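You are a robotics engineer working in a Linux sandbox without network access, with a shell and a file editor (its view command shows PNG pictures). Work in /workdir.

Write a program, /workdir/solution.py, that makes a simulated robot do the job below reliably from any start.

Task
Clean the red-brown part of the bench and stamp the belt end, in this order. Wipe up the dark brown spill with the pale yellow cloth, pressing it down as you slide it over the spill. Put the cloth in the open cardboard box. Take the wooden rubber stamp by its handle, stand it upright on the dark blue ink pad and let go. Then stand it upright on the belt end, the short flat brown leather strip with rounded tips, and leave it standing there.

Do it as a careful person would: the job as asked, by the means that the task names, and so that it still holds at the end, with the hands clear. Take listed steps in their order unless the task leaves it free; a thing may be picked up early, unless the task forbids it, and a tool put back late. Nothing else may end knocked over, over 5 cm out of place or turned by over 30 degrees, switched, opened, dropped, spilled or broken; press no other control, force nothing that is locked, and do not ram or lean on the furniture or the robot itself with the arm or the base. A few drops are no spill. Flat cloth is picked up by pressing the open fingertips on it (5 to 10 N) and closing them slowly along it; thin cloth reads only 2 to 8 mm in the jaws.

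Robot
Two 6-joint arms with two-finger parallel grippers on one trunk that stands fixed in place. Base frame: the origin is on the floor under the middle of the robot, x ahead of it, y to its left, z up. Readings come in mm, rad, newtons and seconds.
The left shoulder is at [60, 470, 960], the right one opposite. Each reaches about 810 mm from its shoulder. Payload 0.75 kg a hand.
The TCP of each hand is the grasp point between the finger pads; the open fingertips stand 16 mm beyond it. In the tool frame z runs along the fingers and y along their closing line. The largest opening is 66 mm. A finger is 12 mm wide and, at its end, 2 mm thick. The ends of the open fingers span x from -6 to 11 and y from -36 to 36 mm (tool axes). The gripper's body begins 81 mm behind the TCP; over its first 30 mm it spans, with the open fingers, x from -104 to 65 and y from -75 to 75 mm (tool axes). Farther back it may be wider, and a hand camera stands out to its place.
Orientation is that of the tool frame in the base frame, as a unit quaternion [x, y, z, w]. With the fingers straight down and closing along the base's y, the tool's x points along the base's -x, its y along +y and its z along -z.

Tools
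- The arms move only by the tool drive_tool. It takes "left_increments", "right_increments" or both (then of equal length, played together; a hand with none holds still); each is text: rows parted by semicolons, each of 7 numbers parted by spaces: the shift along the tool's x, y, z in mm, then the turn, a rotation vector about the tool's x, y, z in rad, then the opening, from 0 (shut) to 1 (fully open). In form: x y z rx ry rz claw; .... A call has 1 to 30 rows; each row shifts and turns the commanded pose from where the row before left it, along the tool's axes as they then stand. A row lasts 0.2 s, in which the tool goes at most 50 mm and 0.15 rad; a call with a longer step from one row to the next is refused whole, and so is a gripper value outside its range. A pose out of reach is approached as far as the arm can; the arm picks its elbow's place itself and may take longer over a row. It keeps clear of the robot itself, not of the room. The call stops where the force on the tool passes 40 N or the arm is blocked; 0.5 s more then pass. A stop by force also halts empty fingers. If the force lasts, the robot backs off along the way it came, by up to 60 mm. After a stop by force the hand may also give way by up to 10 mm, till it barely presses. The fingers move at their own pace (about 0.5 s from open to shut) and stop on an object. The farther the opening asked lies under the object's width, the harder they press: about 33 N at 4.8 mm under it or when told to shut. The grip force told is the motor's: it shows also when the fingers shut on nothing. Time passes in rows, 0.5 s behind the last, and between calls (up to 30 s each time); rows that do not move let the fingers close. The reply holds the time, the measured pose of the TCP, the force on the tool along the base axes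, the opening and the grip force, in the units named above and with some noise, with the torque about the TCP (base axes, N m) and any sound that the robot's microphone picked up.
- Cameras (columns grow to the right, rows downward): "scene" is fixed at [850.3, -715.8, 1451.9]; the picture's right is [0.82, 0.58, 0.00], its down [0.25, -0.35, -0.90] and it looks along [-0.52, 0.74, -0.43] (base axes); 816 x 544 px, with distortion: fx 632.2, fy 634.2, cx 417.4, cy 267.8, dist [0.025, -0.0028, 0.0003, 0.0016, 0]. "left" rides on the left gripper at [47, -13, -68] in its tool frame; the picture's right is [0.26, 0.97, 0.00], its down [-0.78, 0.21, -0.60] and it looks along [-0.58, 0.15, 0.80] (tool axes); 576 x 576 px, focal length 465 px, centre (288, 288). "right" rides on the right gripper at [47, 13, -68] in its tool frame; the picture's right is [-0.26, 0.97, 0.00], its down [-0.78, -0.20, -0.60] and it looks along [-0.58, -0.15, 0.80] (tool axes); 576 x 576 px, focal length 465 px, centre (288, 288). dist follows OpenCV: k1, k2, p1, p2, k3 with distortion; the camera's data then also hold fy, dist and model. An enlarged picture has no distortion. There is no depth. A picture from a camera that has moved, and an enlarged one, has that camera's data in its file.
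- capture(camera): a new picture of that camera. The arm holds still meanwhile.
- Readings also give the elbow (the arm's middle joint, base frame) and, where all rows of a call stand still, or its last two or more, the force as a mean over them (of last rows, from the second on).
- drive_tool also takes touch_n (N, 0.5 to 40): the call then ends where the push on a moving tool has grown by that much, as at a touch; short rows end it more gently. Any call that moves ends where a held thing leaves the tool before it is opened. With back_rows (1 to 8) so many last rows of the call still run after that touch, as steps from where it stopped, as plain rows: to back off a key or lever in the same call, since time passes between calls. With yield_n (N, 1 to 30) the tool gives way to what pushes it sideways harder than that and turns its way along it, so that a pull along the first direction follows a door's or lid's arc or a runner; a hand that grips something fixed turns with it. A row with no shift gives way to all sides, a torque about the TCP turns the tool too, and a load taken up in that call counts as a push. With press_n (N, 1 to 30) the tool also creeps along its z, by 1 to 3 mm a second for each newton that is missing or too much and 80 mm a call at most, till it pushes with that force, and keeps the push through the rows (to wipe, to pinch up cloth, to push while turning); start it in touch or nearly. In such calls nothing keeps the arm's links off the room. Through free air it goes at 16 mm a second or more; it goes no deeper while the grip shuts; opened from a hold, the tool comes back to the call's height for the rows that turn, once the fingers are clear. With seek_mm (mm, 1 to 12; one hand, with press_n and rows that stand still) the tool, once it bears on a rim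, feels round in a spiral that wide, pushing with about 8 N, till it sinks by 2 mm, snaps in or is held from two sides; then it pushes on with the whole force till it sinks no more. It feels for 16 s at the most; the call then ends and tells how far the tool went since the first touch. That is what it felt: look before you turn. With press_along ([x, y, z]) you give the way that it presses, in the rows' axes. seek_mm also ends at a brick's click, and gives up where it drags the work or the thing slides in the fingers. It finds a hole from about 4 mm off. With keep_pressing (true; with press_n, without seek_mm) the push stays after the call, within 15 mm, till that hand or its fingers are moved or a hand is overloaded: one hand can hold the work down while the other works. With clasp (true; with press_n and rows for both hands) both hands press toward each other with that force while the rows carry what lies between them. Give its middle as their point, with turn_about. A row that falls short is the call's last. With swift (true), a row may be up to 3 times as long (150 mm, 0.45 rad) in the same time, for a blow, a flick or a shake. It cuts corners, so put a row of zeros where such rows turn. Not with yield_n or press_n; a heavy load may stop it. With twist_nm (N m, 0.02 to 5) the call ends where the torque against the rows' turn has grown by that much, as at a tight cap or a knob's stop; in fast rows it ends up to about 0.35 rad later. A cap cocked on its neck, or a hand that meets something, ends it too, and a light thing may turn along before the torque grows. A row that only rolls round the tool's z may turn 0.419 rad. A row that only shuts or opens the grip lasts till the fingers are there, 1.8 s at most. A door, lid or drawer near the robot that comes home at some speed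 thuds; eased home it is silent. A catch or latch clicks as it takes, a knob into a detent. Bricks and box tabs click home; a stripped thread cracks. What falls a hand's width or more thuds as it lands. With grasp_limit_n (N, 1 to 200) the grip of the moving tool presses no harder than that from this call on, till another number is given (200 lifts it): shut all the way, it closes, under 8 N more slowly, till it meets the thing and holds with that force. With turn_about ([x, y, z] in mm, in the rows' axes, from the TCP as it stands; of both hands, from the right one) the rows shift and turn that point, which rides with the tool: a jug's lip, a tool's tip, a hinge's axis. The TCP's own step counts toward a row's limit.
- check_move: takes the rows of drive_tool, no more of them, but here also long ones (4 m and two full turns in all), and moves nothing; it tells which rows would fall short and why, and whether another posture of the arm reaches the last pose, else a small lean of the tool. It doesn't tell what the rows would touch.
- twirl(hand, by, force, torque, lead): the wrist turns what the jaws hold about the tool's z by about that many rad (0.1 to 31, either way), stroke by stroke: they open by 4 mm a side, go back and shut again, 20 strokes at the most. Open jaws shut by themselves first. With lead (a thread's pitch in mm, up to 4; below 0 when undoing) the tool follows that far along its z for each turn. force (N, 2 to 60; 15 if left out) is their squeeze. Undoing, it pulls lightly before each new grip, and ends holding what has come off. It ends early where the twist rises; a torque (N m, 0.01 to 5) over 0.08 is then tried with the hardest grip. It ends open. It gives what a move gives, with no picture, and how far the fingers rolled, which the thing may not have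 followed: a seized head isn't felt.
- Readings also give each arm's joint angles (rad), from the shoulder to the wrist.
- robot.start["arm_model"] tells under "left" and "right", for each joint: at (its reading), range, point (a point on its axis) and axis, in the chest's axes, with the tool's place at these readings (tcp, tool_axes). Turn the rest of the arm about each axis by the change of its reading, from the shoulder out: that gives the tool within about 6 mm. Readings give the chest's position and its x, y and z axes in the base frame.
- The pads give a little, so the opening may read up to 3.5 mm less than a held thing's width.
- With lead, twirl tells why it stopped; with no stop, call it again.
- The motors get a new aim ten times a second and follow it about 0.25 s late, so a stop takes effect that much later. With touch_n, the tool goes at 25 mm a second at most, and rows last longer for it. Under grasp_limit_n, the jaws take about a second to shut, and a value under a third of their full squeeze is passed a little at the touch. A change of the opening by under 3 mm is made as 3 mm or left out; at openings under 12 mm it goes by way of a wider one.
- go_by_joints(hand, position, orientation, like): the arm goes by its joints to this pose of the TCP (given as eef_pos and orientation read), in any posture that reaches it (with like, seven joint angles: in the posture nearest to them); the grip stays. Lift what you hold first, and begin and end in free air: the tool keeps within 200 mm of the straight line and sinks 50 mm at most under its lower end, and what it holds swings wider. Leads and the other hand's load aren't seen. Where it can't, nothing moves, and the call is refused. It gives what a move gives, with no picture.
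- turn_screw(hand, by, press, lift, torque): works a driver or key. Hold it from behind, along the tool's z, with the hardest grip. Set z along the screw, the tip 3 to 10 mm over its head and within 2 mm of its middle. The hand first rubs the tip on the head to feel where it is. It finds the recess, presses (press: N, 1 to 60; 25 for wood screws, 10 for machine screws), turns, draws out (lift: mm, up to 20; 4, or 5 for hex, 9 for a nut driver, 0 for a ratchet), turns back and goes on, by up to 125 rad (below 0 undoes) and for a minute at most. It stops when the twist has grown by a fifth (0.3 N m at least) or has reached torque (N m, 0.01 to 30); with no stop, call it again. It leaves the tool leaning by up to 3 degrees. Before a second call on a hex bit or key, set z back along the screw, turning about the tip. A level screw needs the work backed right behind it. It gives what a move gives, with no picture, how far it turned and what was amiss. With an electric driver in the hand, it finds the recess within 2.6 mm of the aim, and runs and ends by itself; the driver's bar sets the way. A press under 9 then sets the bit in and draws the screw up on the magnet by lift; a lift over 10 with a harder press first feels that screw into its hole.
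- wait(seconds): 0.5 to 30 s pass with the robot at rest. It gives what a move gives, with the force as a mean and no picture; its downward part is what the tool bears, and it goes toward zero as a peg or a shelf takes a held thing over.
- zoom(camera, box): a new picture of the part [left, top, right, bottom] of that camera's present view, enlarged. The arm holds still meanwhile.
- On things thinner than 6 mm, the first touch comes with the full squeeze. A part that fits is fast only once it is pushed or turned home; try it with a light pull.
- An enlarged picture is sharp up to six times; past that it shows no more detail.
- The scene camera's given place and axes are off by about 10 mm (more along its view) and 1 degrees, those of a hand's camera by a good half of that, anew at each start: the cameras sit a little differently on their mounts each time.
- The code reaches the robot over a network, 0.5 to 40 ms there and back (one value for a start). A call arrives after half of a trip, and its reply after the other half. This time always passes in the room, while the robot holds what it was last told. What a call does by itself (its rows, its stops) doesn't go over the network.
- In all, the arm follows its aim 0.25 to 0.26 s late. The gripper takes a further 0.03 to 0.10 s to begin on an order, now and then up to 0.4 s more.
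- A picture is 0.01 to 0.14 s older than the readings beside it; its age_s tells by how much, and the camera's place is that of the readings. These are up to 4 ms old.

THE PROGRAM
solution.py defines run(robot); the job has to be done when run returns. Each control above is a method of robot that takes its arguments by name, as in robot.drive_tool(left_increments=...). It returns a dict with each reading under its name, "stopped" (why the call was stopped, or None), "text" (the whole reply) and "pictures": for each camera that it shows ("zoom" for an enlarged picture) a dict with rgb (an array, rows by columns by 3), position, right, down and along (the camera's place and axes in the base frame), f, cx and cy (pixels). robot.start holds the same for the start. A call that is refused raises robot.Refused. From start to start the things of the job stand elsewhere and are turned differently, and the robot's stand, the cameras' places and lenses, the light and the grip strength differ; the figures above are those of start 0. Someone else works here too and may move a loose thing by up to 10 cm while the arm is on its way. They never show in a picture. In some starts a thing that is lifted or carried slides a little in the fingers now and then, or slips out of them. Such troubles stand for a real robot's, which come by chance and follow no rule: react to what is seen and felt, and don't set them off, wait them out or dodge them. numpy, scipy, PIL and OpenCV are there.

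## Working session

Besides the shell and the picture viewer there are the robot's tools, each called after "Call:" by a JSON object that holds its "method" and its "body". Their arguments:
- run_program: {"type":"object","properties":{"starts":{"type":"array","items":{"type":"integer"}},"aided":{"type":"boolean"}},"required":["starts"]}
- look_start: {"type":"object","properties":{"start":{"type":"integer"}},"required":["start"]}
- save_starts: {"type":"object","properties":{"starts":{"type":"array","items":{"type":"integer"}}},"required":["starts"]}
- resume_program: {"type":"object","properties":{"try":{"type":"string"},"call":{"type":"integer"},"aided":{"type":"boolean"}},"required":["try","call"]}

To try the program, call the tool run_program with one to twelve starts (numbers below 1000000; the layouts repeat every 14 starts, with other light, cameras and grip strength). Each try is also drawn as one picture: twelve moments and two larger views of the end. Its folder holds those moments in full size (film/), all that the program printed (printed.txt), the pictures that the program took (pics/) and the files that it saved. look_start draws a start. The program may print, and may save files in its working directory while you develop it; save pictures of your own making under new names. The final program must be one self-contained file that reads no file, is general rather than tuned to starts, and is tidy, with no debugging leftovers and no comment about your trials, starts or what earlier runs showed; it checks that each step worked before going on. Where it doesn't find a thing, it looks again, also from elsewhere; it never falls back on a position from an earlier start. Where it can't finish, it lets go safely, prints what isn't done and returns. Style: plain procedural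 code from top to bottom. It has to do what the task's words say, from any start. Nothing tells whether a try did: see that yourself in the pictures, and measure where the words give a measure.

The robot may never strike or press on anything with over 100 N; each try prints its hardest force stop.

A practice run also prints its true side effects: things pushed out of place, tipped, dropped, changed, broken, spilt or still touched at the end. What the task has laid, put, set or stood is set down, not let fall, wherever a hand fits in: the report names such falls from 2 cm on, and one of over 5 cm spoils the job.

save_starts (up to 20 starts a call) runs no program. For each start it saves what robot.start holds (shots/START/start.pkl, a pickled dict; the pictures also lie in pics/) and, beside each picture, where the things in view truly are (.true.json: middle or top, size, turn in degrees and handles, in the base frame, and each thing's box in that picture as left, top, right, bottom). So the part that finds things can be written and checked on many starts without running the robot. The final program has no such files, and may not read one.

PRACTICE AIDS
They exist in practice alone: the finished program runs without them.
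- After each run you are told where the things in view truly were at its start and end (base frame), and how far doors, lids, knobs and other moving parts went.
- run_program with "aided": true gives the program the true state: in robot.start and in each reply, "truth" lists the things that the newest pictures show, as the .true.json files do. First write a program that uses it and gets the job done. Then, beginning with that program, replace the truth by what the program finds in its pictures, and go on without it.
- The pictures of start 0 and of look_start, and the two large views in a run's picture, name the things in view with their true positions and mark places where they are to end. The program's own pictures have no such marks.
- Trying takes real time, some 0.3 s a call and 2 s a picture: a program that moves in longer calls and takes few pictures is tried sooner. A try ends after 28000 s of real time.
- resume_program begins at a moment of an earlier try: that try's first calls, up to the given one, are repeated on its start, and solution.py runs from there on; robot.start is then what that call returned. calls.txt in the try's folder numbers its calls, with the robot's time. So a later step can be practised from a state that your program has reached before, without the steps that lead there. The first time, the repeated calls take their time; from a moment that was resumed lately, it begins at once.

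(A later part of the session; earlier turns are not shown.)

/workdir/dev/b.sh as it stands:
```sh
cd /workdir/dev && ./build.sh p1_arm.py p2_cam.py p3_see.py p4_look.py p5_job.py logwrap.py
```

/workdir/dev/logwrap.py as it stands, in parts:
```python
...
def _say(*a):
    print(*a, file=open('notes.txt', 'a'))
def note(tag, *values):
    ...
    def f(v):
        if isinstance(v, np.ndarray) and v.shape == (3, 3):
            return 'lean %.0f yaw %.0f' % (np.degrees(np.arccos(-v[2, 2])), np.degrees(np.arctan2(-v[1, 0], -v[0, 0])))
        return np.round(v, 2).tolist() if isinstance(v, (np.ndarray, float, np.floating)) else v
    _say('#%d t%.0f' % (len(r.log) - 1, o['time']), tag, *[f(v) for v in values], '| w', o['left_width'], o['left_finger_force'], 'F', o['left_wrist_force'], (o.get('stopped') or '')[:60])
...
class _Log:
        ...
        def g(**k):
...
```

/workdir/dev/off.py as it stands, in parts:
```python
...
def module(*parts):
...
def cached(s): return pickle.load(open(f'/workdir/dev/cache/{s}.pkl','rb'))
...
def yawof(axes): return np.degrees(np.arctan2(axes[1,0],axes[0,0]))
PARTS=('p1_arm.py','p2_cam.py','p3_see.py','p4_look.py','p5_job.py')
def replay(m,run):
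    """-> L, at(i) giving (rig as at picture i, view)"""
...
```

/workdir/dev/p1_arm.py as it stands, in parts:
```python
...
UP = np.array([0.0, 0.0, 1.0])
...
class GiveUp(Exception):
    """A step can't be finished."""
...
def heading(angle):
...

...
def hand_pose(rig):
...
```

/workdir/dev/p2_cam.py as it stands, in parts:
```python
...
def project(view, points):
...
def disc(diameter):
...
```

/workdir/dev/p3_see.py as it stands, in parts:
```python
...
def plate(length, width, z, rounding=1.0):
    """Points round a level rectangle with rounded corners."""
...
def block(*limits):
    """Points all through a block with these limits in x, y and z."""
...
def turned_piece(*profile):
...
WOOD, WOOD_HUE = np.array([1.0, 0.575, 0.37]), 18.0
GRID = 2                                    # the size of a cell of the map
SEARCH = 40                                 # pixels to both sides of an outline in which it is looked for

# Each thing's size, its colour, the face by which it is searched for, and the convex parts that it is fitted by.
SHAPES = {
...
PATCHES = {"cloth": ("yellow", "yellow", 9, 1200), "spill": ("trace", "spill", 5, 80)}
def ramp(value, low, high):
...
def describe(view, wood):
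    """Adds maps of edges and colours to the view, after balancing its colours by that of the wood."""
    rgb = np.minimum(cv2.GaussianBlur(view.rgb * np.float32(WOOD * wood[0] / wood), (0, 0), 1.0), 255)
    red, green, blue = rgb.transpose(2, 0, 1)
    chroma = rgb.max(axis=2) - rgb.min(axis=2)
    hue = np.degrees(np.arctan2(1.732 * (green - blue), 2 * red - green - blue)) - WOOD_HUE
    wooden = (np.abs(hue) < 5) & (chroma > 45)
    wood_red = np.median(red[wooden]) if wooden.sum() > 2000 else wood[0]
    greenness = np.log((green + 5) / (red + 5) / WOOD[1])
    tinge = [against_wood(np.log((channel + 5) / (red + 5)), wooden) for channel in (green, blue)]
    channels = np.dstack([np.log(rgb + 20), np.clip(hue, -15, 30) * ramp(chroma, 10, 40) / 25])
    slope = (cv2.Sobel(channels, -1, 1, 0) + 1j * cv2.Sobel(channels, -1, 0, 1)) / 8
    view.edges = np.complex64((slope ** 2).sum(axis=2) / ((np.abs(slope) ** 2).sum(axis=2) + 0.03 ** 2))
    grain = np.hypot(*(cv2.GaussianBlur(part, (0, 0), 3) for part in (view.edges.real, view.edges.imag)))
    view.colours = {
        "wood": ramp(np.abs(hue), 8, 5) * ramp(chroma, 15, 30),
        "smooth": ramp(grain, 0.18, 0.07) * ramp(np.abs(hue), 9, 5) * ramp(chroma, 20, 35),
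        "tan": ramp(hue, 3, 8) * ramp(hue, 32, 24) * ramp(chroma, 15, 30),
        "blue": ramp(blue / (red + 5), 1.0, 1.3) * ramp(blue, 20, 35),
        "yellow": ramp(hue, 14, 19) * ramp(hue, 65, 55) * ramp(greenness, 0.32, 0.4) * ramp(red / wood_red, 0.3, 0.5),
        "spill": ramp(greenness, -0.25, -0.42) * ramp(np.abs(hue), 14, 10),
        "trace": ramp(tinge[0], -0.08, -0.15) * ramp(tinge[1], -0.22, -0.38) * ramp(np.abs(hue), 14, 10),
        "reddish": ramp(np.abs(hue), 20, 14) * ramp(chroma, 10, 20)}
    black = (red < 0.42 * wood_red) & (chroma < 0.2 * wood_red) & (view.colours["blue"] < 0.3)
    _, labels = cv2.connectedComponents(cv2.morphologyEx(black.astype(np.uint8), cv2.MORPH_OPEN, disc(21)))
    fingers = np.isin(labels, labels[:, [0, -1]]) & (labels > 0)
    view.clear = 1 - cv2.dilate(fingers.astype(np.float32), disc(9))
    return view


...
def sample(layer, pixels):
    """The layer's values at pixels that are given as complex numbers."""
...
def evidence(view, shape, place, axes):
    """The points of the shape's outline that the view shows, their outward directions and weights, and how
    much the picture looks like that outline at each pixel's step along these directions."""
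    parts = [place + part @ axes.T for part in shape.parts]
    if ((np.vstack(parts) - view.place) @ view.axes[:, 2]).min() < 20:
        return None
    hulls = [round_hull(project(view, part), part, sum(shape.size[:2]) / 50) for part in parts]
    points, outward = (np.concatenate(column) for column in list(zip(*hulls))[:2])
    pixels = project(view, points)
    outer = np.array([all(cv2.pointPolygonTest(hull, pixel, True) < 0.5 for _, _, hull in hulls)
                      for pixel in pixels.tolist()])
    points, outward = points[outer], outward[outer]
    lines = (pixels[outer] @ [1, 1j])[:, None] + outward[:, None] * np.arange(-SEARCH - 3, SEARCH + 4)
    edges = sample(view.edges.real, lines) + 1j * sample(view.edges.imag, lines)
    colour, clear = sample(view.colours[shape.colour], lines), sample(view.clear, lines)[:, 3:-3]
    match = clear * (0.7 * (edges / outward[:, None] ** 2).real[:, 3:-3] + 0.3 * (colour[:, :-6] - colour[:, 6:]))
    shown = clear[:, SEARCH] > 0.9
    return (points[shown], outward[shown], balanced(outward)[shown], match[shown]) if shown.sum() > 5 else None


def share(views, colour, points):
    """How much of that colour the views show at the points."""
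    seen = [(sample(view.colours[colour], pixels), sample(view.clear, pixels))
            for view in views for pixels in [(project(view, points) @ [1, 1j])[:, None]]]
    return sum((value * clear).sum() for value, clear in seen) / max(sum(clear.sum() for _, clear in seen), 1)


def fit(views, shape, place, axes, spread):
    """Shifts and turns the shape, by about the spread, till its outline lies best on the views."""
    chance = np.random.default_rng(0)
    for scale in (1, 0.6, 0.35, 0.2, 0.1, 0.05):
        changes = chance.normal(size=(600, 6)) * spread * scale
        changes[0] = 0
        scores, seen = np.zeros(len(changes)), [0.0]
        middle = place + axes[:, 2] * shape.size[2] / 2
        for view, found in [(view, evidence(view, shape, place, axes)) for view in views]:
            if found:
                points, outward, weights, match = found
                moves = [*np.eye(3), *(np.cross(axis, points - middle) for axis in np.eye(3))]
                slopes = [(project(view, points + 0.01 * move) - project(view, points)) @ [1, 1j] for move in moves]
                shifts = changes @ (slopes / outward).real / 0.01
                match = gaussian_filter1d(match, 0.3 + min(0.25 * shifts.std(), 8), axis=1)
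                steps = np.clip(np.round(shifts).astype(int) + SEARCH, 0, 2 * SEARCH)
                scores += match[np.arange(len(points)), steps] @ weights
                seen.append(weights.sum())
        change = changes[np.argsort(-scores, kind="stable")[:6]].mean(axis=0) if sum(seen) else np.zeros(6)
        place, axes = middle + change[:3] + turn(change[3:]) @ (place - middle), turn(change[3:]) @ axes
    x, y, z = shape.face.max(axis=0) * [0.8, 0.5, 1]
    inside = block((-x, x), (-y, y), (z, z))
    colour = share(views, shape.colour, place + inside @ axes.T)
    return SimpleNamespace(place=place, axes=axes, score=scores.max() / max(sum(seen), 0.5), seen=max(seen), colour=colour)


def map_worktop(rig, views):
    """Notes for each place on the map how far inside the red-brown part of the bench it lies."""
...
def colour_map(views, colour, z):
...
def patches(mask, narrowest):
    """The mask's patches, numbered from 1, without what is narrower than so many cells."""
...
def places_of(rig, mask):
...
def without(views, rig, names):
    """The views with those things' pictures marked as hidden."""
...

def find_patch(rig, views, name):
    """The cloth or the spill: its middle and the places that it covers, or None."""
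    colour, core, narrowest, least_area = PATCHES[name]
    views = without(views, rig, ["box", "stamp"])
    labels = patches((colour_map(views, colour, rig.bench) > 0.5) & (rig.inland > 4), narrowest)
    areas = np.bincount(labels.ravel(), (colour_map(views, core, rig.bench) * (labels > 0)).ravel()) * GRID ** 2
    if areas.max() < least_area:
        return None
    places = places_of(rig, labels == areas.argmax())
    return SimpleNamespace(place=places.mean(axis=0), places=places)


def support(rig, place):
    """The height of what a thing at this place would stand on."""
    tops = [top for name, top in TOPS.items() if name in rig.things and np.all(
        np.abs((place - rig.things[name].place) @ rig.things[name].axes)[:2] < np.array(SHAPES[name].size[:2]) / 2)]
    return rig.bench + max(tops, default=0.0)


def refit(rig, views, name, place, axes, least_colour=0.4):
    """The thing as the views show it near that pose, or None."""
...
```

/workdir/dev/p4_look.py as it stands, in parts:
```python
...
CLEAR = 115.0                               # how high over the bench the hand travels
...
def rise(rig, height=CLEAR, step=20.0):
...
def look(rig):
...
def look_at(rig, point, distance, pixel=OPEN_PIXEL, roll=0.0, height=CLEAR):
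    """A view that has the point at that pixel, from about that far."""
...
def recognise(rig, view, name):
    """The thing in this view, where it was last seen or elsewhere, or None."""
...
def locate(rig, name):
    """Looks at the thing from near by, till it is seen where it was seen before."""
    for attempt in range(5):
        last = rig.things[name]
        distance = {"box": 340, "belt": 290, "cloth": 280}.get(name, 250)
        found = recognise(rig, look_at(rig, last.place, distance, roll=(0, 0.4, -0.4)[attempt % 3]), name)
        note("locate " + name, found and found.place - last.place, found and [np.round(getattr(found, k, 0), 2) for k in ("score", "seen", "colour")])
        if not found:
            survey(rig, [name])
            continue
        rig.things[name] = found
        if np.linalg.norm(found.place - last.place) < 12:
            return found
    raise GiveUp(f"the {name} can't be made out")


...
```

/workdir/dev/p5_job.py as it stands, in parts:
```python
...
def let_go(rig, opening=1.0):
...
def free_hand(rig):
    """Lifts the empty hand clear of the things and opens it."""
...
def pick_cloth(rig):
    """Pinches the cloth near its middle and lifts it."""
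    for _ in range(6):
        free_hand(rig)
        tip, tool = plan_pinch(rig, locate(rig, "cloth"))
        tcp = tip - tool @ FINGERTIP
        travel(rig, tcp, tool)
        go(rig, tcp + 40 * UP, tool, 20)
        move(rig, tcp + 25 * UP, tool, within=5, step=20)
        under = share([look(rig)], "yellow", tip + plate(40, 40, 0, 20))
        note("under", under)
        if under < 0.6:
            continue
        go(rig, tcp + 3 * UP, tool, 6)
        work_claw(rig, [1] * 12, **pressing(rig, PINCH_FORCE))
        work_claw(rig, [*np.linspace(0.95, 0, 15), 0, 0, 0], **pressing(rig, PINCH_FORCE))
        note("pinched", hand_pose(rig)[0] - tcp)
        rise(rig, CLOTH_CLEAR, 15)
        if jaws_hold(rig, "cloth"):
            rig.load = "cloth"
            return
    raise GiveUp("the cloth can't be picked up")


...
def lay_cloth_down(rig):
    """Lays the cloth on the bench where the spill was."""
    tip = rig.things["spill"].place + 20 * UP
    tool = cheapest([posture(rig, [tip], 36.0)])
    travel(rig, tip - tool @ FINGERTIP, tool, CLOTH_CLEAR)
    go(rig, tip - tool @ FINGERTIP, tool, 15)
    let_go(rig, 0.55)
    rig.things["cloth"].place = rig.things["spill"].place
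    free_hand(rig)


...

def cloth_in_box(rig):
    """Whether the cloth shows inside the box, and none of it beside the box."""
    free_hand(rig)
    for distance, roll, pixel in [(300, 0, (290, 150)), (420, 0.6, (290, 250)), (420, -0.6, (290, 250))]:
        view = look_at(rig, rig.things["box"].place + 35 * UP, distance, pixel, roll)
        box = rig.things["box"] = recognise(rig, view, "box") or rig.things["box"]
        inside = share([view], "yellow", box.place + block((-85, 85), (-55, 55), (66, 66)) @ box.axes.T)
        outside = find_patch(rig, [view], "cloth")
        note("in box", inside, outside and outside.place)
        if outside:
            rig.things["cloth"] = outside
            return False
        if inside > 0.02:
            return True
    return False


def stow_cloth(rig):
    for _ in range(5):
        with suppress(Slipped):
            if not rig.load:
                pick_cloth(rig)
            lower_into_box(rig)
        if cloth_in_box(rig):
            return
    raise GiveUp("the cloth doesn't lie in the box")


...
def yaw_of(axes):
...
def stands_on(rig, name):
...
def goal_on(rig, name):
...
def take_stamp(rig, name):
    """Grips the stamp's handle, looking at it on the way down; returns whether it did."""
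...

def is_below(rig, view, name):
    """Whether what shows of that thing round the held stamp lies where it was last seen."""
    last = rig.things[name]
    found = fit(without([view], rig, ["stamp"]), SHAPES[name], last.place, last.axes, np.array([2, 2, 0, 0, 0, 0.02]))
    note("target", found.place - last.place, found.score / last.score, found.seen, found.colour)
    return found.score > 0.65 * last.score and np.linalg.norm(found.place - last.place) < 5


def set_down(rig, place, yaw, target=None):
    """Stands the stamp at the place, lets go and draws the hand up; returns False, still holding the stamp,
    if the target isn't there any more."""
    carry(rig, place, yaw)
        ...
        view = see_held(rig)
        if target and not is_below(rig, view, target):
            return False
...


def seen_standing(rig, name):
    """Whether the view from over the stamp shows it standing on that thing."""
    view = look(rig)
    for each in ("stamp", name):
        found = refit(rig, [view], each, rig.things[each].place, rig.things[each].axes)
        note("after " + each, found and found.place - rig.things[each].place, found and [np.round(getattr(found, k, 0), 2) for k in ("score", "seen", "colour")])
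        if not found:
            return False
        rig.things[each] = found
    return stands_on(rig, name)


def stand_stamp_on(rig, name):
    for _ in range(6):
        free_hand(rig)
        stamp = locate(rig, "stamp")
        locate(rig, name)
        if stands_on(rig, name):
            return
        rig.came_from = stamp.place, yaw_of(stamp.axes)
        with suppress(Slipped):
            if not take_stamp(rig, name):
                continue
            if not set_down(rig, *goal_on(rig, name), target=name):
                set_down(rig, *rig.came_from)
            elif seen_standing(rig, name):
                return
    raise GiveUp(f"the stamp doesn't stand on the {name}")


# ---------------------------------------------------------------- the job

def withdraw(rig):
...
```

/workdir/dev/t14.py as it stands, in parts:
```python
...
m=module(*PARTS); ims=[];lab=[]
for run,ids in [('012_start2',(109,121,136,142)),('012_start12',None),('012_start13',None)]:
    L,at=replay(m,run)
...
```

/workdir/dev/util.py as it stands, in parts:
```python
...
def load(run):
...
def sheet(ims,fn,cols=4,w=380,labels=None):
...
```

View /workdir/dev/a.jpg

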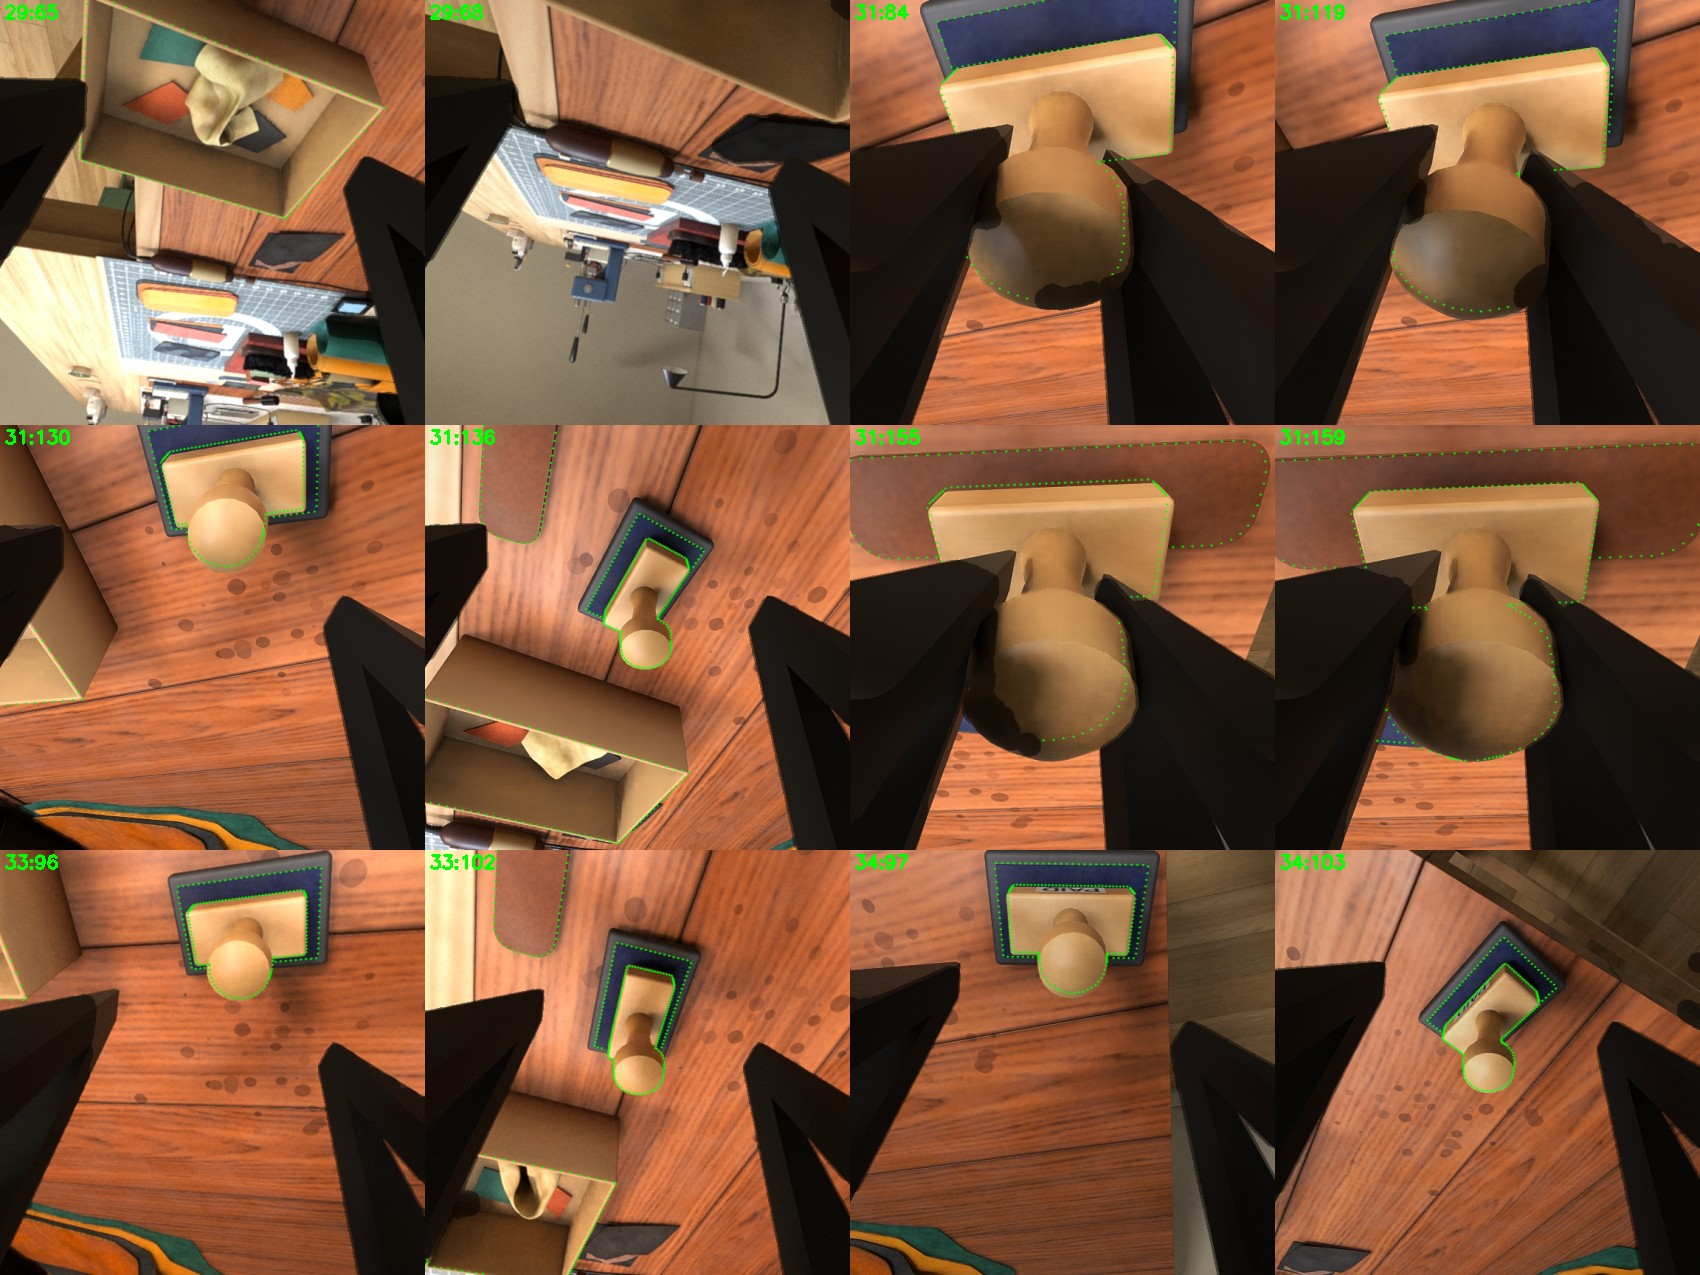

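```bash
cd /workdir/dev && cat > ed.py <<'E'
def sub(f,*pairs):
    s=open(f).read()
    for a,b in pairs:
        assert s.count(a)==1,(f,a,s.count(a)); s=s.replace(a,b)
    open(f,'w').write(s)
def cut(f,a,b):
    s=open(f).read(); i=s.index(a); return s[i:s.index(b,i)] if b else s[i:]
E
python - <<'E'
from ed import *
sub('p3_see.py',
(cut('p3_see.py',"# Each thing's size","TOPS ="),'''# Each thing's size, the face by which it is searched for and that face's colour, the convex parts that it is
# fitted by and the colour that ends at their outline, and the least score of a true fit.
SHAPES = {
    "box": SimpleNamespace(
        size=(200, 140, 70), face=plate(198, 138, 70), colour="tan",
        parts=[plate(198, 138, 70)], rim="tan", score=0.52),
    "pad": SimpleNamespace(
        size=(90, 60, 14), face=plate(78.5, 48.5, 13), colour="blue",
        parts=[np.vstack([plate(90, 60, 2, 3), plate(90, 60, 11, 3), plate(87, 57, 13, 2)])], rim="cool", score=0.6),
    "belt": SimpleNamespace(
        size=(160, 38, 4), face=plate(160, 38, 4, 13.5), colour="smooth",
        parts=[plate(160, 38, 4, 13.5)], rim="smooth", score=0.38),
    "stamp": SimpleNamespace(
        size=(62, 30, 78), face=plate(62, 30, 19), colour="tan",
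        parts=[np.vstack([plate(62, 30, 4, 2), plate(62, 30, 19, 2)]), turned_piece((19, 8), (34, 6.5)),
               turned_piece((34, 6.5), (50, 8)), turned_piece((50, 8), (62, 14), (72, 13), (78, 4))],
        rim="tan", score=0.5),
}
'''),
('''        "reddish": ramp''','''        "cool": ramp(blue / (red + 5), 0.55, 0.75),
        "reddish": ramp'''),
("sample(view.colours[shape.colour], lines)","sample(view.colours[shape.rim], lines)"),
('''    return SimpleNamespace(place=place, axes=axes, score=scores.max() / max(sum(seen), 0.5), seen=max(seen), colour=colour)
''','''    score = scores.max() / max(sum(seen), 0.2)
    return SimpleNamespace(place=place, axes=axes, score=score, seen=max(seen), colour=colour)
'''),
(cut('p3_see.py','def find_patch','def support'),'''def find_patch(rig, views, name):
    """The cloth or the spill, in reach and with wood round it: its middle and the places that it covers, or None."""
    colour, core, narrowest, least_area = PATCHES[name]
    views = without(views, rig, ["box", "stamp"])
    labels = patches((colour_map(views, colour, rig.bench) > 0.5) & (rig.inland > 4), narrowest)
    areas = np.bincount(labels.ravel(), (colour_map(views, core, rig.bench) * (labels > 0)).ravel()) * GRID ** 2
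    for label in np.argsort(-areas)[:np.sum(areas > least_area)]:
        patch = np.uint8(labels == label)
        places, ring = places_of(rig, patch), places_of(rig, cv2.dilate(patch, disc(15)) > cv2.dilate(patch, disc(5)))
        note("patch " + name, places.mean(axis=0), areas[label], share(views, "wood", ring))
        if np.linalg.norm(places.mean(axis=0) - rig.shoulder) < FARTHEST and share(views, "wood", ring) > 0.4:
            return SimpleNamespace(place=places.mean(axis=0), places=places)
    return None


'''),
("GRID = 2 ","FARTHEST = 850.0                            # from the shoulder to a thing\nGRID = 2 "))
E
cat > t18.py <<'E'
# pad by casing vs by face; empty-box yellow share; patches
from off import *
m=module(*PARTS[:3]); store=pickle.load(open('cache/things.pkl','rb')); N=[]
m.note=lambda *a:N.append('%s %s %.0f %.2f'%(a[0][6:],a[1][:2].round(),a[2],a[3]))
shp=m.SHAPES['pad']; face=types.SimpleNamespace(**{**vars(shp),'parts':[shp.face],'rim':'blue'}); sp=np.array([2.5,2.5,0,0,0,.045])
for s in map(int,sys.argv[1:]):
    rig,V,sc=cached(s); V=[m.describe(v,rig.wood) for v in V]; m.map_worktop(rig,V[:8]); rig.things=store[s]; b=rig.things['pad']; o=[]
    for k,v in enumerate(m.without(V,rig,['stamp'])):
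        f=m.fit([v],shp,b.place,b.axes,sp); g=m.fit([v],face,b.place,b.axes,sp)
        if f.seen>.3: o.append('%d:%.2f/%.2f d%.1f'%(k,f.score,f.seen,np.linalg.norm(f.place-g.place)))
    box=rig.things['box']; N.clear()
    for n in ('cloth','spill'): m.find_patch(rig,V[:8],n)
    for k in (3,8,9): m.find_patch(rig,[V[k]],'cloth')
    print(s,' '.join(o),'| empty box',[round(float(m.share([V[k]],'yellow',box.place+m.block((-85,85),(-55,55),(66,66))@box.axes.T)),3) for k in (3,9)]); print('    ',' | '.join(N),flush=True)
E
(python t18.py 15 16 17 18 19 20 21 > o1.txt & python t18.py 22 23 24 25 26 27 28 > o2.txt; wait); cat o1.txt o2.txt
```

```text
15 0:0.88/0.44 d2.9 1:0.83/1.00 d0.8 2:0.80/1.00 d1.1 3:0.90/0.61 d0.8 5:0.94/0.65 d0.8 7:0.95/0.44 d0.7 12:0.76/1.00 d0.6 13:0.75/0.42 d0.3 | empty box [0.006, 0.004]
     cloth [700. 264.] 19257 0.99 | spill [528. 224.] 1639 1.00 | cloth [ 757. -242.] 1792 0.03 | cloth [714. 264.] 15795 0.99 | cloth [ 766. -244.] 1955 0.03
16 0:0.85/0.87 d0.4 1:0.86/0.81 d0.9 2:0.88/1.00 d1.1 3:0.94/0.52 d0.9 5:0.89/0.57 d0.8 12:0.77/1.00 d0.6 13:0.83/0.46 d0.8 | empty box [0.088, 0.025]
     cloth [702. 268.] 19050 0.99 | spill [529. 227.] 1656 1.00 | cloth [713. 267.] 16833 0.99
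17 0:0.80/0.38 d2.0 2:0.76/1.00 d1.9 3:0.84/1.00 d0.9 5:0.83/1.00 d1.0 7:0.90/0.33 d3.5 12:0.82/1.00 d0.3 13:0.79/0.56 d1.2 | empty box [0.001, 0.001]
     cloth [707. 266.] 19162 0.98 | spill [535. 226.] 1683 1.00 | cloth [714. 266.] 17746 0.98
18 2:0.80/1.00 d1.4 3:0.87/1.00 d0.8 5:0.84/1.00 d0.6 12:0.77/1.00 d1.9 13:0.87/0.69 d0.9 | empty box [0.008, 0.005]
     cloth [713. 256.] 19454 0.99 | spill [540. 218.] 1696 1.00 | cloth [ 764. -249.] 1704 0.03 | cloth [721. 259.] 17406 0.98 | cloth [ 770. -251.] 1943 0.03
19 1:0.88/0.37 d1.5 2:0.79/1.00 d1.2 3:0.85/1.00 d1.1 5:0.84/1.00 d1.0 12:0.78/1.00 d0.2 13:0.85/0.72 d0.8 | empty box [0.015, 0.003]
     cloth [699. 267.] 19078 0.98 | spill [528. 227.] 1684 1.00 | cloth [711. 265.] 16224 0.98
20 0:0.81/1.00 d0.9 1:0.80/1.00 d0.9 2:0.76/0.84 d1.5 3:0.88/0.50 d0.7 5:0.95/0.36 d0.2 6:0.93/0.44 d0.7 7:0.85/0.82 d0.0 12:0.74/1.00 d2.3 | empty box [0.015, 0.014]
     cloth [700. 256.] 19347 0.98 | spill [528. 219.] 1625 1.00 | cloth [712. 256.] 16586 0.99
21 0:0.88/1.00 d0.7 1:0.87/0.89 d0.4 2:0.83/1.00 d1.1 3:0.90/0.42 d0.7 5:0.94/0.39 d0.2 7:0.94/0.51 d0.4 12:0.82/1.00 d0.4 | empty box [0.013, 0.005]
     cloth [702. 270.] 19349 0.99 | spill [530. 229.] 1739 1.00 | cloth [713. 269.] 16502 0.99
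22 0:0.87/1.00 d0.1 1:0.88/1.00 d0.7 2:0.85/1.00 d0.1 3:0.98/0.48 d0.6 5:0.95/0.59 d1.0 12:0.80/1.00 d0.4 13:0.85/0.62 d1.7 | empty box [0.031, 0.03]
     cloth [700. 254.] 19356 0.99 | spill [527. 217.] 1752 1.00 | cloth [712. 255.] 16583 1.00
23 0:0.85/1.00 d1.2 1:0.83/1.00 d1.0 2:0.84/0.93 d0.7 3:0.90/0.31 d7.2 6:0.90/0.34 d0.9 7:0.92/0.60 d0.3 10:0.93/0.32 d0.8 12:0.83/1.00 d0.2 | empty box [0.017, 0.022]
     cloth [710. 266.] 19535 0.99 | spill [537. 226.] 1689 1.00 | cloth [ 769. -239.] 1903 0.04 | cloth [720. 267.] 16997 0.99 | cloth [ 774. -241.] 2134 0.03
24 0:0.88/1.00 d0.4 1:0.83/1.00 d1.0 2:0.81/0.81 d1.6 3:0.91/0.37 d0.6 6:0.89/0.45 d0.5 7:0.89/0.82 d0.2 12:0.85/0.78 d0.1 | empty box [0.003, 0.007]
     cloth [706. 240.] 19526 0.99 | spill [533. 204.] 827 1.00 | cloth [716. 241.] 16676 0.95
25 0:0.80/1.00 d1.2 1:0.84/1.00 d1.0 2:0.83/0.96 d1.0 3:0.89/0.36 d0.8 6:0.85/0.43 d0.8 7:0.88/0.84 d0.5 12:0.82/1.00 d0.1 | empty box [0.014, 0.017]
     cloth [705. 256.] 19591 0.99 | spill [532. 218.] 1541 1.00 | cloth [720. 256.] 16075 1.00
26 0:0.82/0.51 d1.1 1:0.93/0.36 d2.0 2:0.83/1.00 d0.5 3:0.86/1.00 d0.6 5:0.85/1.00 d0.9 7:0.83/0.38 d0.7 12:0.81/1.00 d0.5 13:0.73/0.81 d0.5 | empty box [0.0, 0.001]
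     cloth [745. 220.] 19001 0.98 | spill [572. 182.] 1719 1.00 | cloth [762. 219.] 15531 0.99
27 0:0.79/0.56 d3.9 2:0.73/1.00 d1.6 3:0.76/1.00 d0.6 5:0.82/1.00 d0.7 7:0.88/0.36 d3.5 12:0.71/1.00 d0.1 13:0.71/0.90 d1.1 | empty box [0.015, 0.005]
     cloth [744. 220.] 19661 0.99 | spill [571. 182.] 1767 1.00 | cloth [761. 219.] 15706 1.00
28 0:0.69/0.66 d2.5 1:0.83/0.31 d2.0 2:0.73/1.00 d0.6 3:0.79/1.00 d0.6 5:0.81/1.00 d0.5 7:0.77/0.49 d0.5 12:0.71/1.00 d1.4 13:0.70/0.82 d1.3 | empty box [0.092, 0.077]
     cloth [734. 223.] 19411 0.98 | spill [560. 185.] 1793 0.97 | cloth [752. 222.] 14471 0.98
```

```bash
cd /workdir/dev && cat > t19.py <<'E'
from off import *
m=module(*PARTS); m.note=lambda *a:0; ims=[];lab=[]; store=pickle.load(open('cache/things.pkl','rb'))
def show(v,wood,box,name):
    rgb=np.minimum(cv2.GaussianBlur(v.rgb*np.float32(m.WOOD*wood[0]/wood),(0,0),1.),255); r,g,b=rgb.transpose(2,0,1)
    px=m.project(v,box.place+box.axes@[0,0,70])
    M=np.float32([[1,0,170-px[0]],[0,1,170-px[1]]]); c=lambda a:cv2.warpAffine(np.ascontiguousarray(a),M,(340,340))
    gr=np.log((g+5)/(r+5)/m.WOOD[1])
    ims.extend([c(v.rgb),c(np.uint8(255*v.colours['yellow'])),c(cv2.applyColorMap(np.uint8(255*m.ramp(gr,.2,.6)),cv2.COLORMAP_JET)[...,::-1])]); lab.extend([name]*3)
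for s in (16,28,22):
    rig,V,sc=cached(s); show(m.describe(V[9],rig.wood),rig.wood,store[s]['box'],s)
for run,i in [('013_start29',65),('013_start30',None),('013_start31',65),('013_start32',64),('013_start33',65),('013_start34',65),('012_start12',None)]:
    L,at=replay(m,run)
    if i is None:
        f=f'../runs/{run}/'+('notes.txt' if run>'013' else 'printed.txt'); i=int([l for l in open(f) if 'in box' in l][0].split()[0][1:])
    rig,v=at(i); show(v,rig.wood,rig.things['box'],run[9:])
sheet(ims,'a.jpg',6,280,lab)
E
python t19.py
```

```text
(no output)
```

View /workdir/dev/a.jpg

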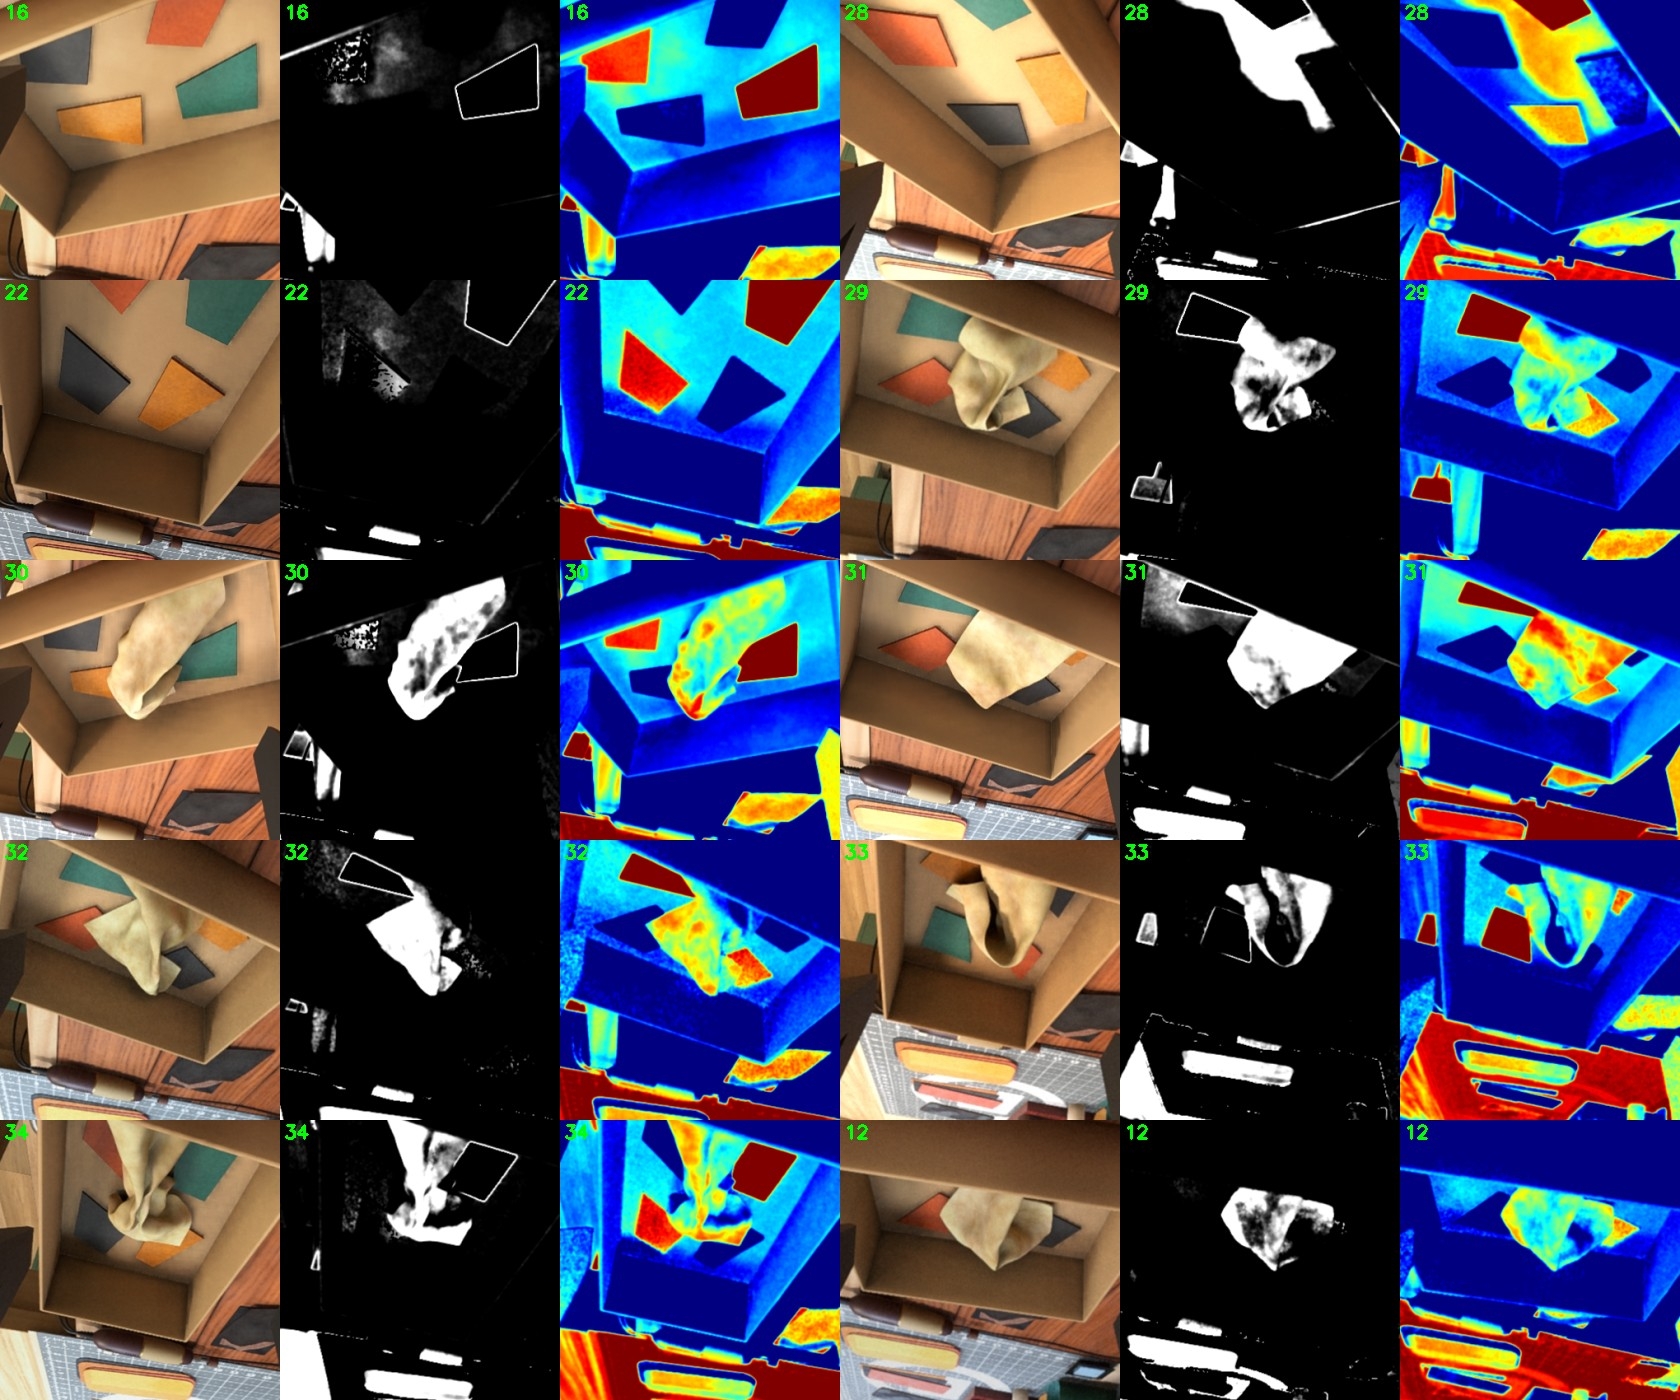

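```bash
cd /workdir/dev && python - <<'E'
from ed import *
sub('p5_job.py',
(cut('p5_job.py','def cloth_in_box','def stow_cloth'),'''def cloth_in_box(rig):
    """Whether the cloth shows inside the box, and none of it on the bench round where it left the hand."""
    free_hand(rig)
    for name, distance, roll in [("cloth", 330, 0), ("box", 420, 0.6), ("box", 420, -0.6)]:
        view = look_at(rig, rig.things[name].place + 35 * UP, distance, roll=roll)
        box = rig.things["box"] = recognise(rig, view, "box") or rig.things["box"]
        inside = share([view], "yellow", box.place + block((-85, 85), (-55, 55), (66, 66)) @ box.axes.T)
        outside = find_patch(rig, [view], "cloth")
        note("in box", inside, outside and outside.place)
        if outside:
            rig.things["cloth"] = outside
            return False
        if inside > 0.03:
            return True
    return False


'''),
('''            let_go(rig, 0.55)
            rise(rig, CLEAR + 30)
''','''            let_go(rig, 0.55)
            rig.things["cloth"].place = box.place
            rise(rig, CLEAR + 30)
'''),
("if under < 0.6:","if under < 0.45:"))
E
cat > t20.py <<'E'
# is_below / after-check on logged views: true and displaced models
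from off import *
m=module(*PARTS); m.note=lambda *a:0; rng=np.random.default_rng(0)
for run in sys.argv[1:]:
    L,at=replay(m,run); name=None
    for l in open(f'../runs/{run}/notes.txt'):
        w=l.split()
        if w[2]=='off': name=w[3]
        if w[2]=='target' or w[2:4]==['after','stamp']:
            i=int(w[0][1:]); rig,v=at(i); tcp,tool=m.hand_pose(rig); st=rig.things['stamp']
            if rig.load: st.place,st.axes=tcp+tool@rig.held[0],tool@rig.held[1]
            vv=m.without([v],rig,['stamp']); b=rig.things[name]; shp=m.SHAPES[name]; sp=np.array([2,2,0,0,0,.02])
            f=m.fit(vv,shp,b.place,b.axes,sp); F=[]
            for k in range(16):
                d=m.heading(rng.uniform(0,6.3))*rng.uniform(12,60) if k>3 else b.axes[:,0]*(-45,-20,20,45)[k]
                g=m.fit(vv,shp,b.place+d,b.axes,sp)
                if np.linalg.norm(g.place-b.place-d)<5: F.append((round(g.score,2),round(g.seen,2),round(float(g.colour),2),(d@b.axes)[:2].round().tolist()))
            print(run[4:],i,w[2],name,'true %.2f seen %.2f col %.2f d %.1f'%(f.score,f.seen,f.colour,np.linalg.norm(f.place-b.place)),' false',[tuple(map(float,x[:3]))+(x[3],) for x in sorted(F)[::-1][:2]],flush=True)
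E
(python t20.py 013_start30 013_start33 013_start34 > o1.txt & python t20.py 013_start31 > o2.txt; wait); cat o1.txt o2.txt
```

```text
start30 84 target pad true 0.63 seen 0.80 col 0.96 d 0.9  false [(0.47, 0.3, 0.0, [2.0, 57.0]), (0.24, 0.64, 0.6, [-12.0, -1.0])]
start30 88 target pad true 0.67 seen 0.78 col 0.86 d 0.9  false [(0.41, 0.43, 0.62, [4.0, 27.0]), (0.41, 0.38, 0.32, [-4.0, 27.0])]
start30 97 after pad true 0.80 seen 0.61 col 0.00 d 1.1  false [(0.3, 0.32, 0.0, [-27.0, 50.0]), (0.18, 0.44, 0.01, [20.0, 0.0])]
start30 146 target belt true 0.49 seen 0.90 col 0.73 d 1.4  false [(0.49, 0.14, 0.0, [-29.0, 49.0]), (0.43, 0.35, 0.55, [-30.0, -15.0])]
start30 150 target belt true 0.45 seen 0.91 col 0.83 d 1.3  false [(0.45, 0.25, 0.57, [-45.0, 0.0]), (0.41, 0.27, 0.62, [45.0, -0.0])]
start30 158 after belt true 0.52 seen 0.92 col 0.72 d 1.6  false [(0.42, 0.28, 0.25, [18.0, 36.0]), (0.41, 0.34, 0.52, [-45.0, 0.0])]
start33 84 target pad true 0.70 seen 0.80 col 0.93 d 0.3  false [(0.24, 0.41, 0.13, [45.0, -0.0]), (0.18, 0.37, 0.0, [46.0, 36.0])]
start33 87 target pad true 0.74 seen 0.69 col 0.93 d 0.3  false [(0.23, 0.49, 0.2, [45.0, -0.0]), (0.23, 0.46, 0.0, [-13.0, 57.0])]
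start33 96 after pad true 0.89 seen 0.91 col 0.00 d 0.2  false [(0.3, 0.61, 0.01, [20.0, -0.0]), (0.24, 0.71, 0.01, [19.0, -8.0])]
start33 234 target belt true 0.57 seen 0.90 col 0.78 d 0.7  false [(0.38, 0.31, 0.57, [45.0, -0.0]), (0.33, 0.36, 0.57, [-42.0, 2.0])]
start33 238 target belt true 0.57 seen 0.91 col 0.58 d 1.1  false [(0.6, 0.19, 0.0, [-10.0, 55.0]), (0.43, 0.25, 0.52, [45.0, -0.0])]
start33 246 after belt true 0.54 seen 0.92 col 0.80 d 0.7  false [(0.38, 0.27, 0.41, [45.0, -0.0]), (0.31, 0.92, 0.66, [20.0, -0.0])]
start34 85 target pad true 0.93 seen 0.63 col 1.00 d 0.6  false [(0.8, 0.36, 0.67, [2.0, 16.0]), (0.22, 0.67, 0.64, [20.0, 0.0])]
start34 89 target pad true 0.86 seen 0.77 col 1.00 d 0.5  false [(0.73, 0.46, 0.67, [0.0, 18.0]), (0.22, 0.44, 0.15, [45.0, 0.0])]
start34 97 after pad true 0.86 seen 0.74 col 0.00 d 0.8  false [(0.76, 0.45, 1.0, [-2.0, 15.0]), (0.38, 0.38, 0.0, [-0.0, 45.0])]
start31 84 target pad true 0.90 seen 0.34 col 1.00 d 1.0  false [(0.35, 0.58, 0.0, [-4.0, -12.0]), (0.34, 0.34, 0.0, [-3.0, 47.0])]
start31 119 target pad true 0.90 seen 0.46 col 0.92 d 0.4  false [(0.83, 0.27, 0.83, [4.0, 27.0]), (0.8, 0.27, 0.83, [0.0, 28.0])]
start31 122 target pad true 0.94 seen 0.40 col 1.00 d 0.2  false [(0.34, 0.23, 0.0, [-12.0, 55.0]), (0.21, 0.28, 0.0, [-2.0, -40.0])]
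start31 130 after pad true 0.91 seen 0.53 col 0.00 d 1.2  false [(0.34, 0.22, 0.07, [45.0, -0.0]), (0.17, 0.78, 0.0, [-38.0, -44.0])]
start31 155 target belt true 0.51 seen 0.68 col 0.88 d 1.2  false [(0.39, 0.25, 0.79, [-45.0, 0.0]), (0.38, 0.26, 0.6, [45.0, -0.0])]
start31 159 target belt true 0.52 seen 0.32 col 0.65 d 2.0  false [(0.5, 0.15, 0.0, [9.0, 37.0]), (0.49, 0.17, 0.0, [18.0, 36.0])]
start31 193 target belt true 0.47 seen 0.82 col 0.75 d 0.3  false [(0.43, 0.25, 0.71, [45.0, -0.0]), (0.42, 0.19, 0.74, [-45.0, 0.0])]
start31 197 target belt true 0.58 seen 0.29 col 0.82 d 0.2  false [(0.45, 0.16, 0.27, [16.0, 37.0]), (0.41, 0.24, 0.57, [45.0, -0.0])]
start31 230 target belt true 0.51 seen 0.72 col 0.88 d 1.3  false [(0.56, 0.23, 0.3, [-32.0, -25.0]), (0.51, 0.27, 0.29, [-31.0, -25.0])]
start31 233 target belt true 0.57 seen 0.30 col 0.82 d 1.8  false [(0.53, 0.21, 0.8, [45.0, -0.0]), (0.43, 0.19, 0.03, [34.0, 37.0])]
start31 269 target belt true 0.51 seen 0.68 col 0.97 d 1.6  false [(0.46, 0.38, 0.04, [20.0, -55.0]), (0.44, 0.22, 0.86, [-45.0, 0.0])]
start31 274 target belt true 0.54 seen 0.31 col 0.86 d 1.8  false [(0.47, 0.21, 0.84, [45.0, -0.0]), (0.41, 0.19, 0.0, [33.0, 35.0])]
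start31 308 target belt true 0.53 seen 0.63 col 0.87 d 1.2  false [(0.45, 0.2, 0.0, [28.0, 43.0]), (0.42, 0.22, 0.82, [-45.0, 0.0])]
start31 311 target belt true 0.55 seen 0.33 col 0.87 d 1.4  false [(0.47, 0.21, 0.81, [-45.0, 0.0]), (0.44, 0.25, 0.72, [45.0, -0.0])]
start31 348 target belt true 0.47 seen 0.89 col 0.79 d 1.6  false [(0.46, 0.23, 0.82, [45.0, -0.0]), (0.46, 0.2, 0.85, [-45.0, 0.0])]
start31 351 target belt true 0.51 seen 0.39 col 0.89 d 1.7  false [(0.49, 0.21, 0.78, [45.0, -0.0]), (0.27, 0.53, 0.9, [20.0, -0.0])]
start31 360 after belt true 0.50 seen 0.92 col 0.89 d 1.1  false [(0.45, 0.36, 0.64, [-45.0, 0.0]), (0.34, 0.27, 0.6, [45.0, -0.0])]
```

```bash
cd /workdir/dev && python - <<'E'
from ed import *
sub('p3_see.py',
(cut('p3_see.py','def share','def fit'),'''def share(views, colour, points, if_hidden=0.0):
    """How much of that colour the views show at the points."""
    seen = [(sample(view.colours[colour], pixels), sample(view.clear, pixels))
            for view in views for pixels in [(project(view, points) @ [1, 1j])[:, None]]]
    count = sum(clear.sum() for _, clear in seen)
    return sum((value * clear).sum() for value, clear in seen) / count if count > 6 else if_hidden


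'''),
("place + inside @ axes.T)","place + inside @ axes.T, if_hidden=0.7)"),
('rim="cool", score=0.6','rim="cool", score=0.55'))
sub('p5_job.py',
(cut('p5_job.py','def is_below','def set_down'),'''def has_stayed(rig, view, name):
    """Whether what shows of that thing round the stamp lies where the thing was last seen."""
    last = rig.things[name]
    found = fit(without([view], rig, ["stamp"]), SHAPES[name], last.place, last.axes, np.array([2, 2, 0, 0, 0, 0.02]))
    note("target", found.place - last.place, found.score / last.score, found.seen, found.colour)
    return found.score > 0.65 * last.score and np.linalg.norm(found.place - last.place) < 5


'''),
("not is_below(rig, view, target)","not has_stayed(rig, view, target)"),
(cut('p5_job.py','def seen_standing','# ---------------------------------------------------------------- the job'),'''def seen_standing(rig, name):
    """Whether the view from over the stamp shows it standing on that thing."""
    view = look(rig)
    stamp = refit(rig, [view], "stamp", rig.things["stamp"].place, rig.things["stamp"].axes)
    note("after stamp", stamp and stamp.place - rig.things["stamp"].place, stamp and stamp.score, stamp and stamp.seen)
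    if stamp:
        rig.things["stamp"] = stamp
    return stamp and has_stayed(rig, view, name) and stands_on(rig, name)


def stand_stamp_on(rig, name):
    """If the thing seems to be gone from under the stamp, the stamp is put back and the thing is looked for."""
    doubted = np.full(3, np.inf)
    for _ in range(6):
        free_hand(rig)
        stamp, target = locate(rig, "stamp"), locate(rig, name)
        if stands_on(rig, name):
            return
        rig.came_from = stamp.place, yaw_of(stamp.axes)
        confirmed = np.linalg.norm(target.place - doubted) < 4
        with suppress(Slipped):
            if not take_stamp(rig, name):
                continue
            if not set_down(rig, *goal_on(rig, name), target=None if confirmed else name):
                doubted = target.place
                set_down(rig, *rig.came_from)
            elif seen_standing(rig, name):
                return
    raise GiveUp(f"the stamp doesn't stand on the {name}")


'''))
sub('p4_look.py',('found and [np.round(getattr(found, k, 0), 2) for k in ("score", "seen", "colour")]','found and np.array([getattr(found, k, 0) for k in ("score", "seen", "colour")], float)'))
sub('logwrap.py',("np.round(v, 2).tolist()","np.round(np.float64(v), 2).tolist()"))
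E
./b.sh
```

```text
1298 ../solution.py
```

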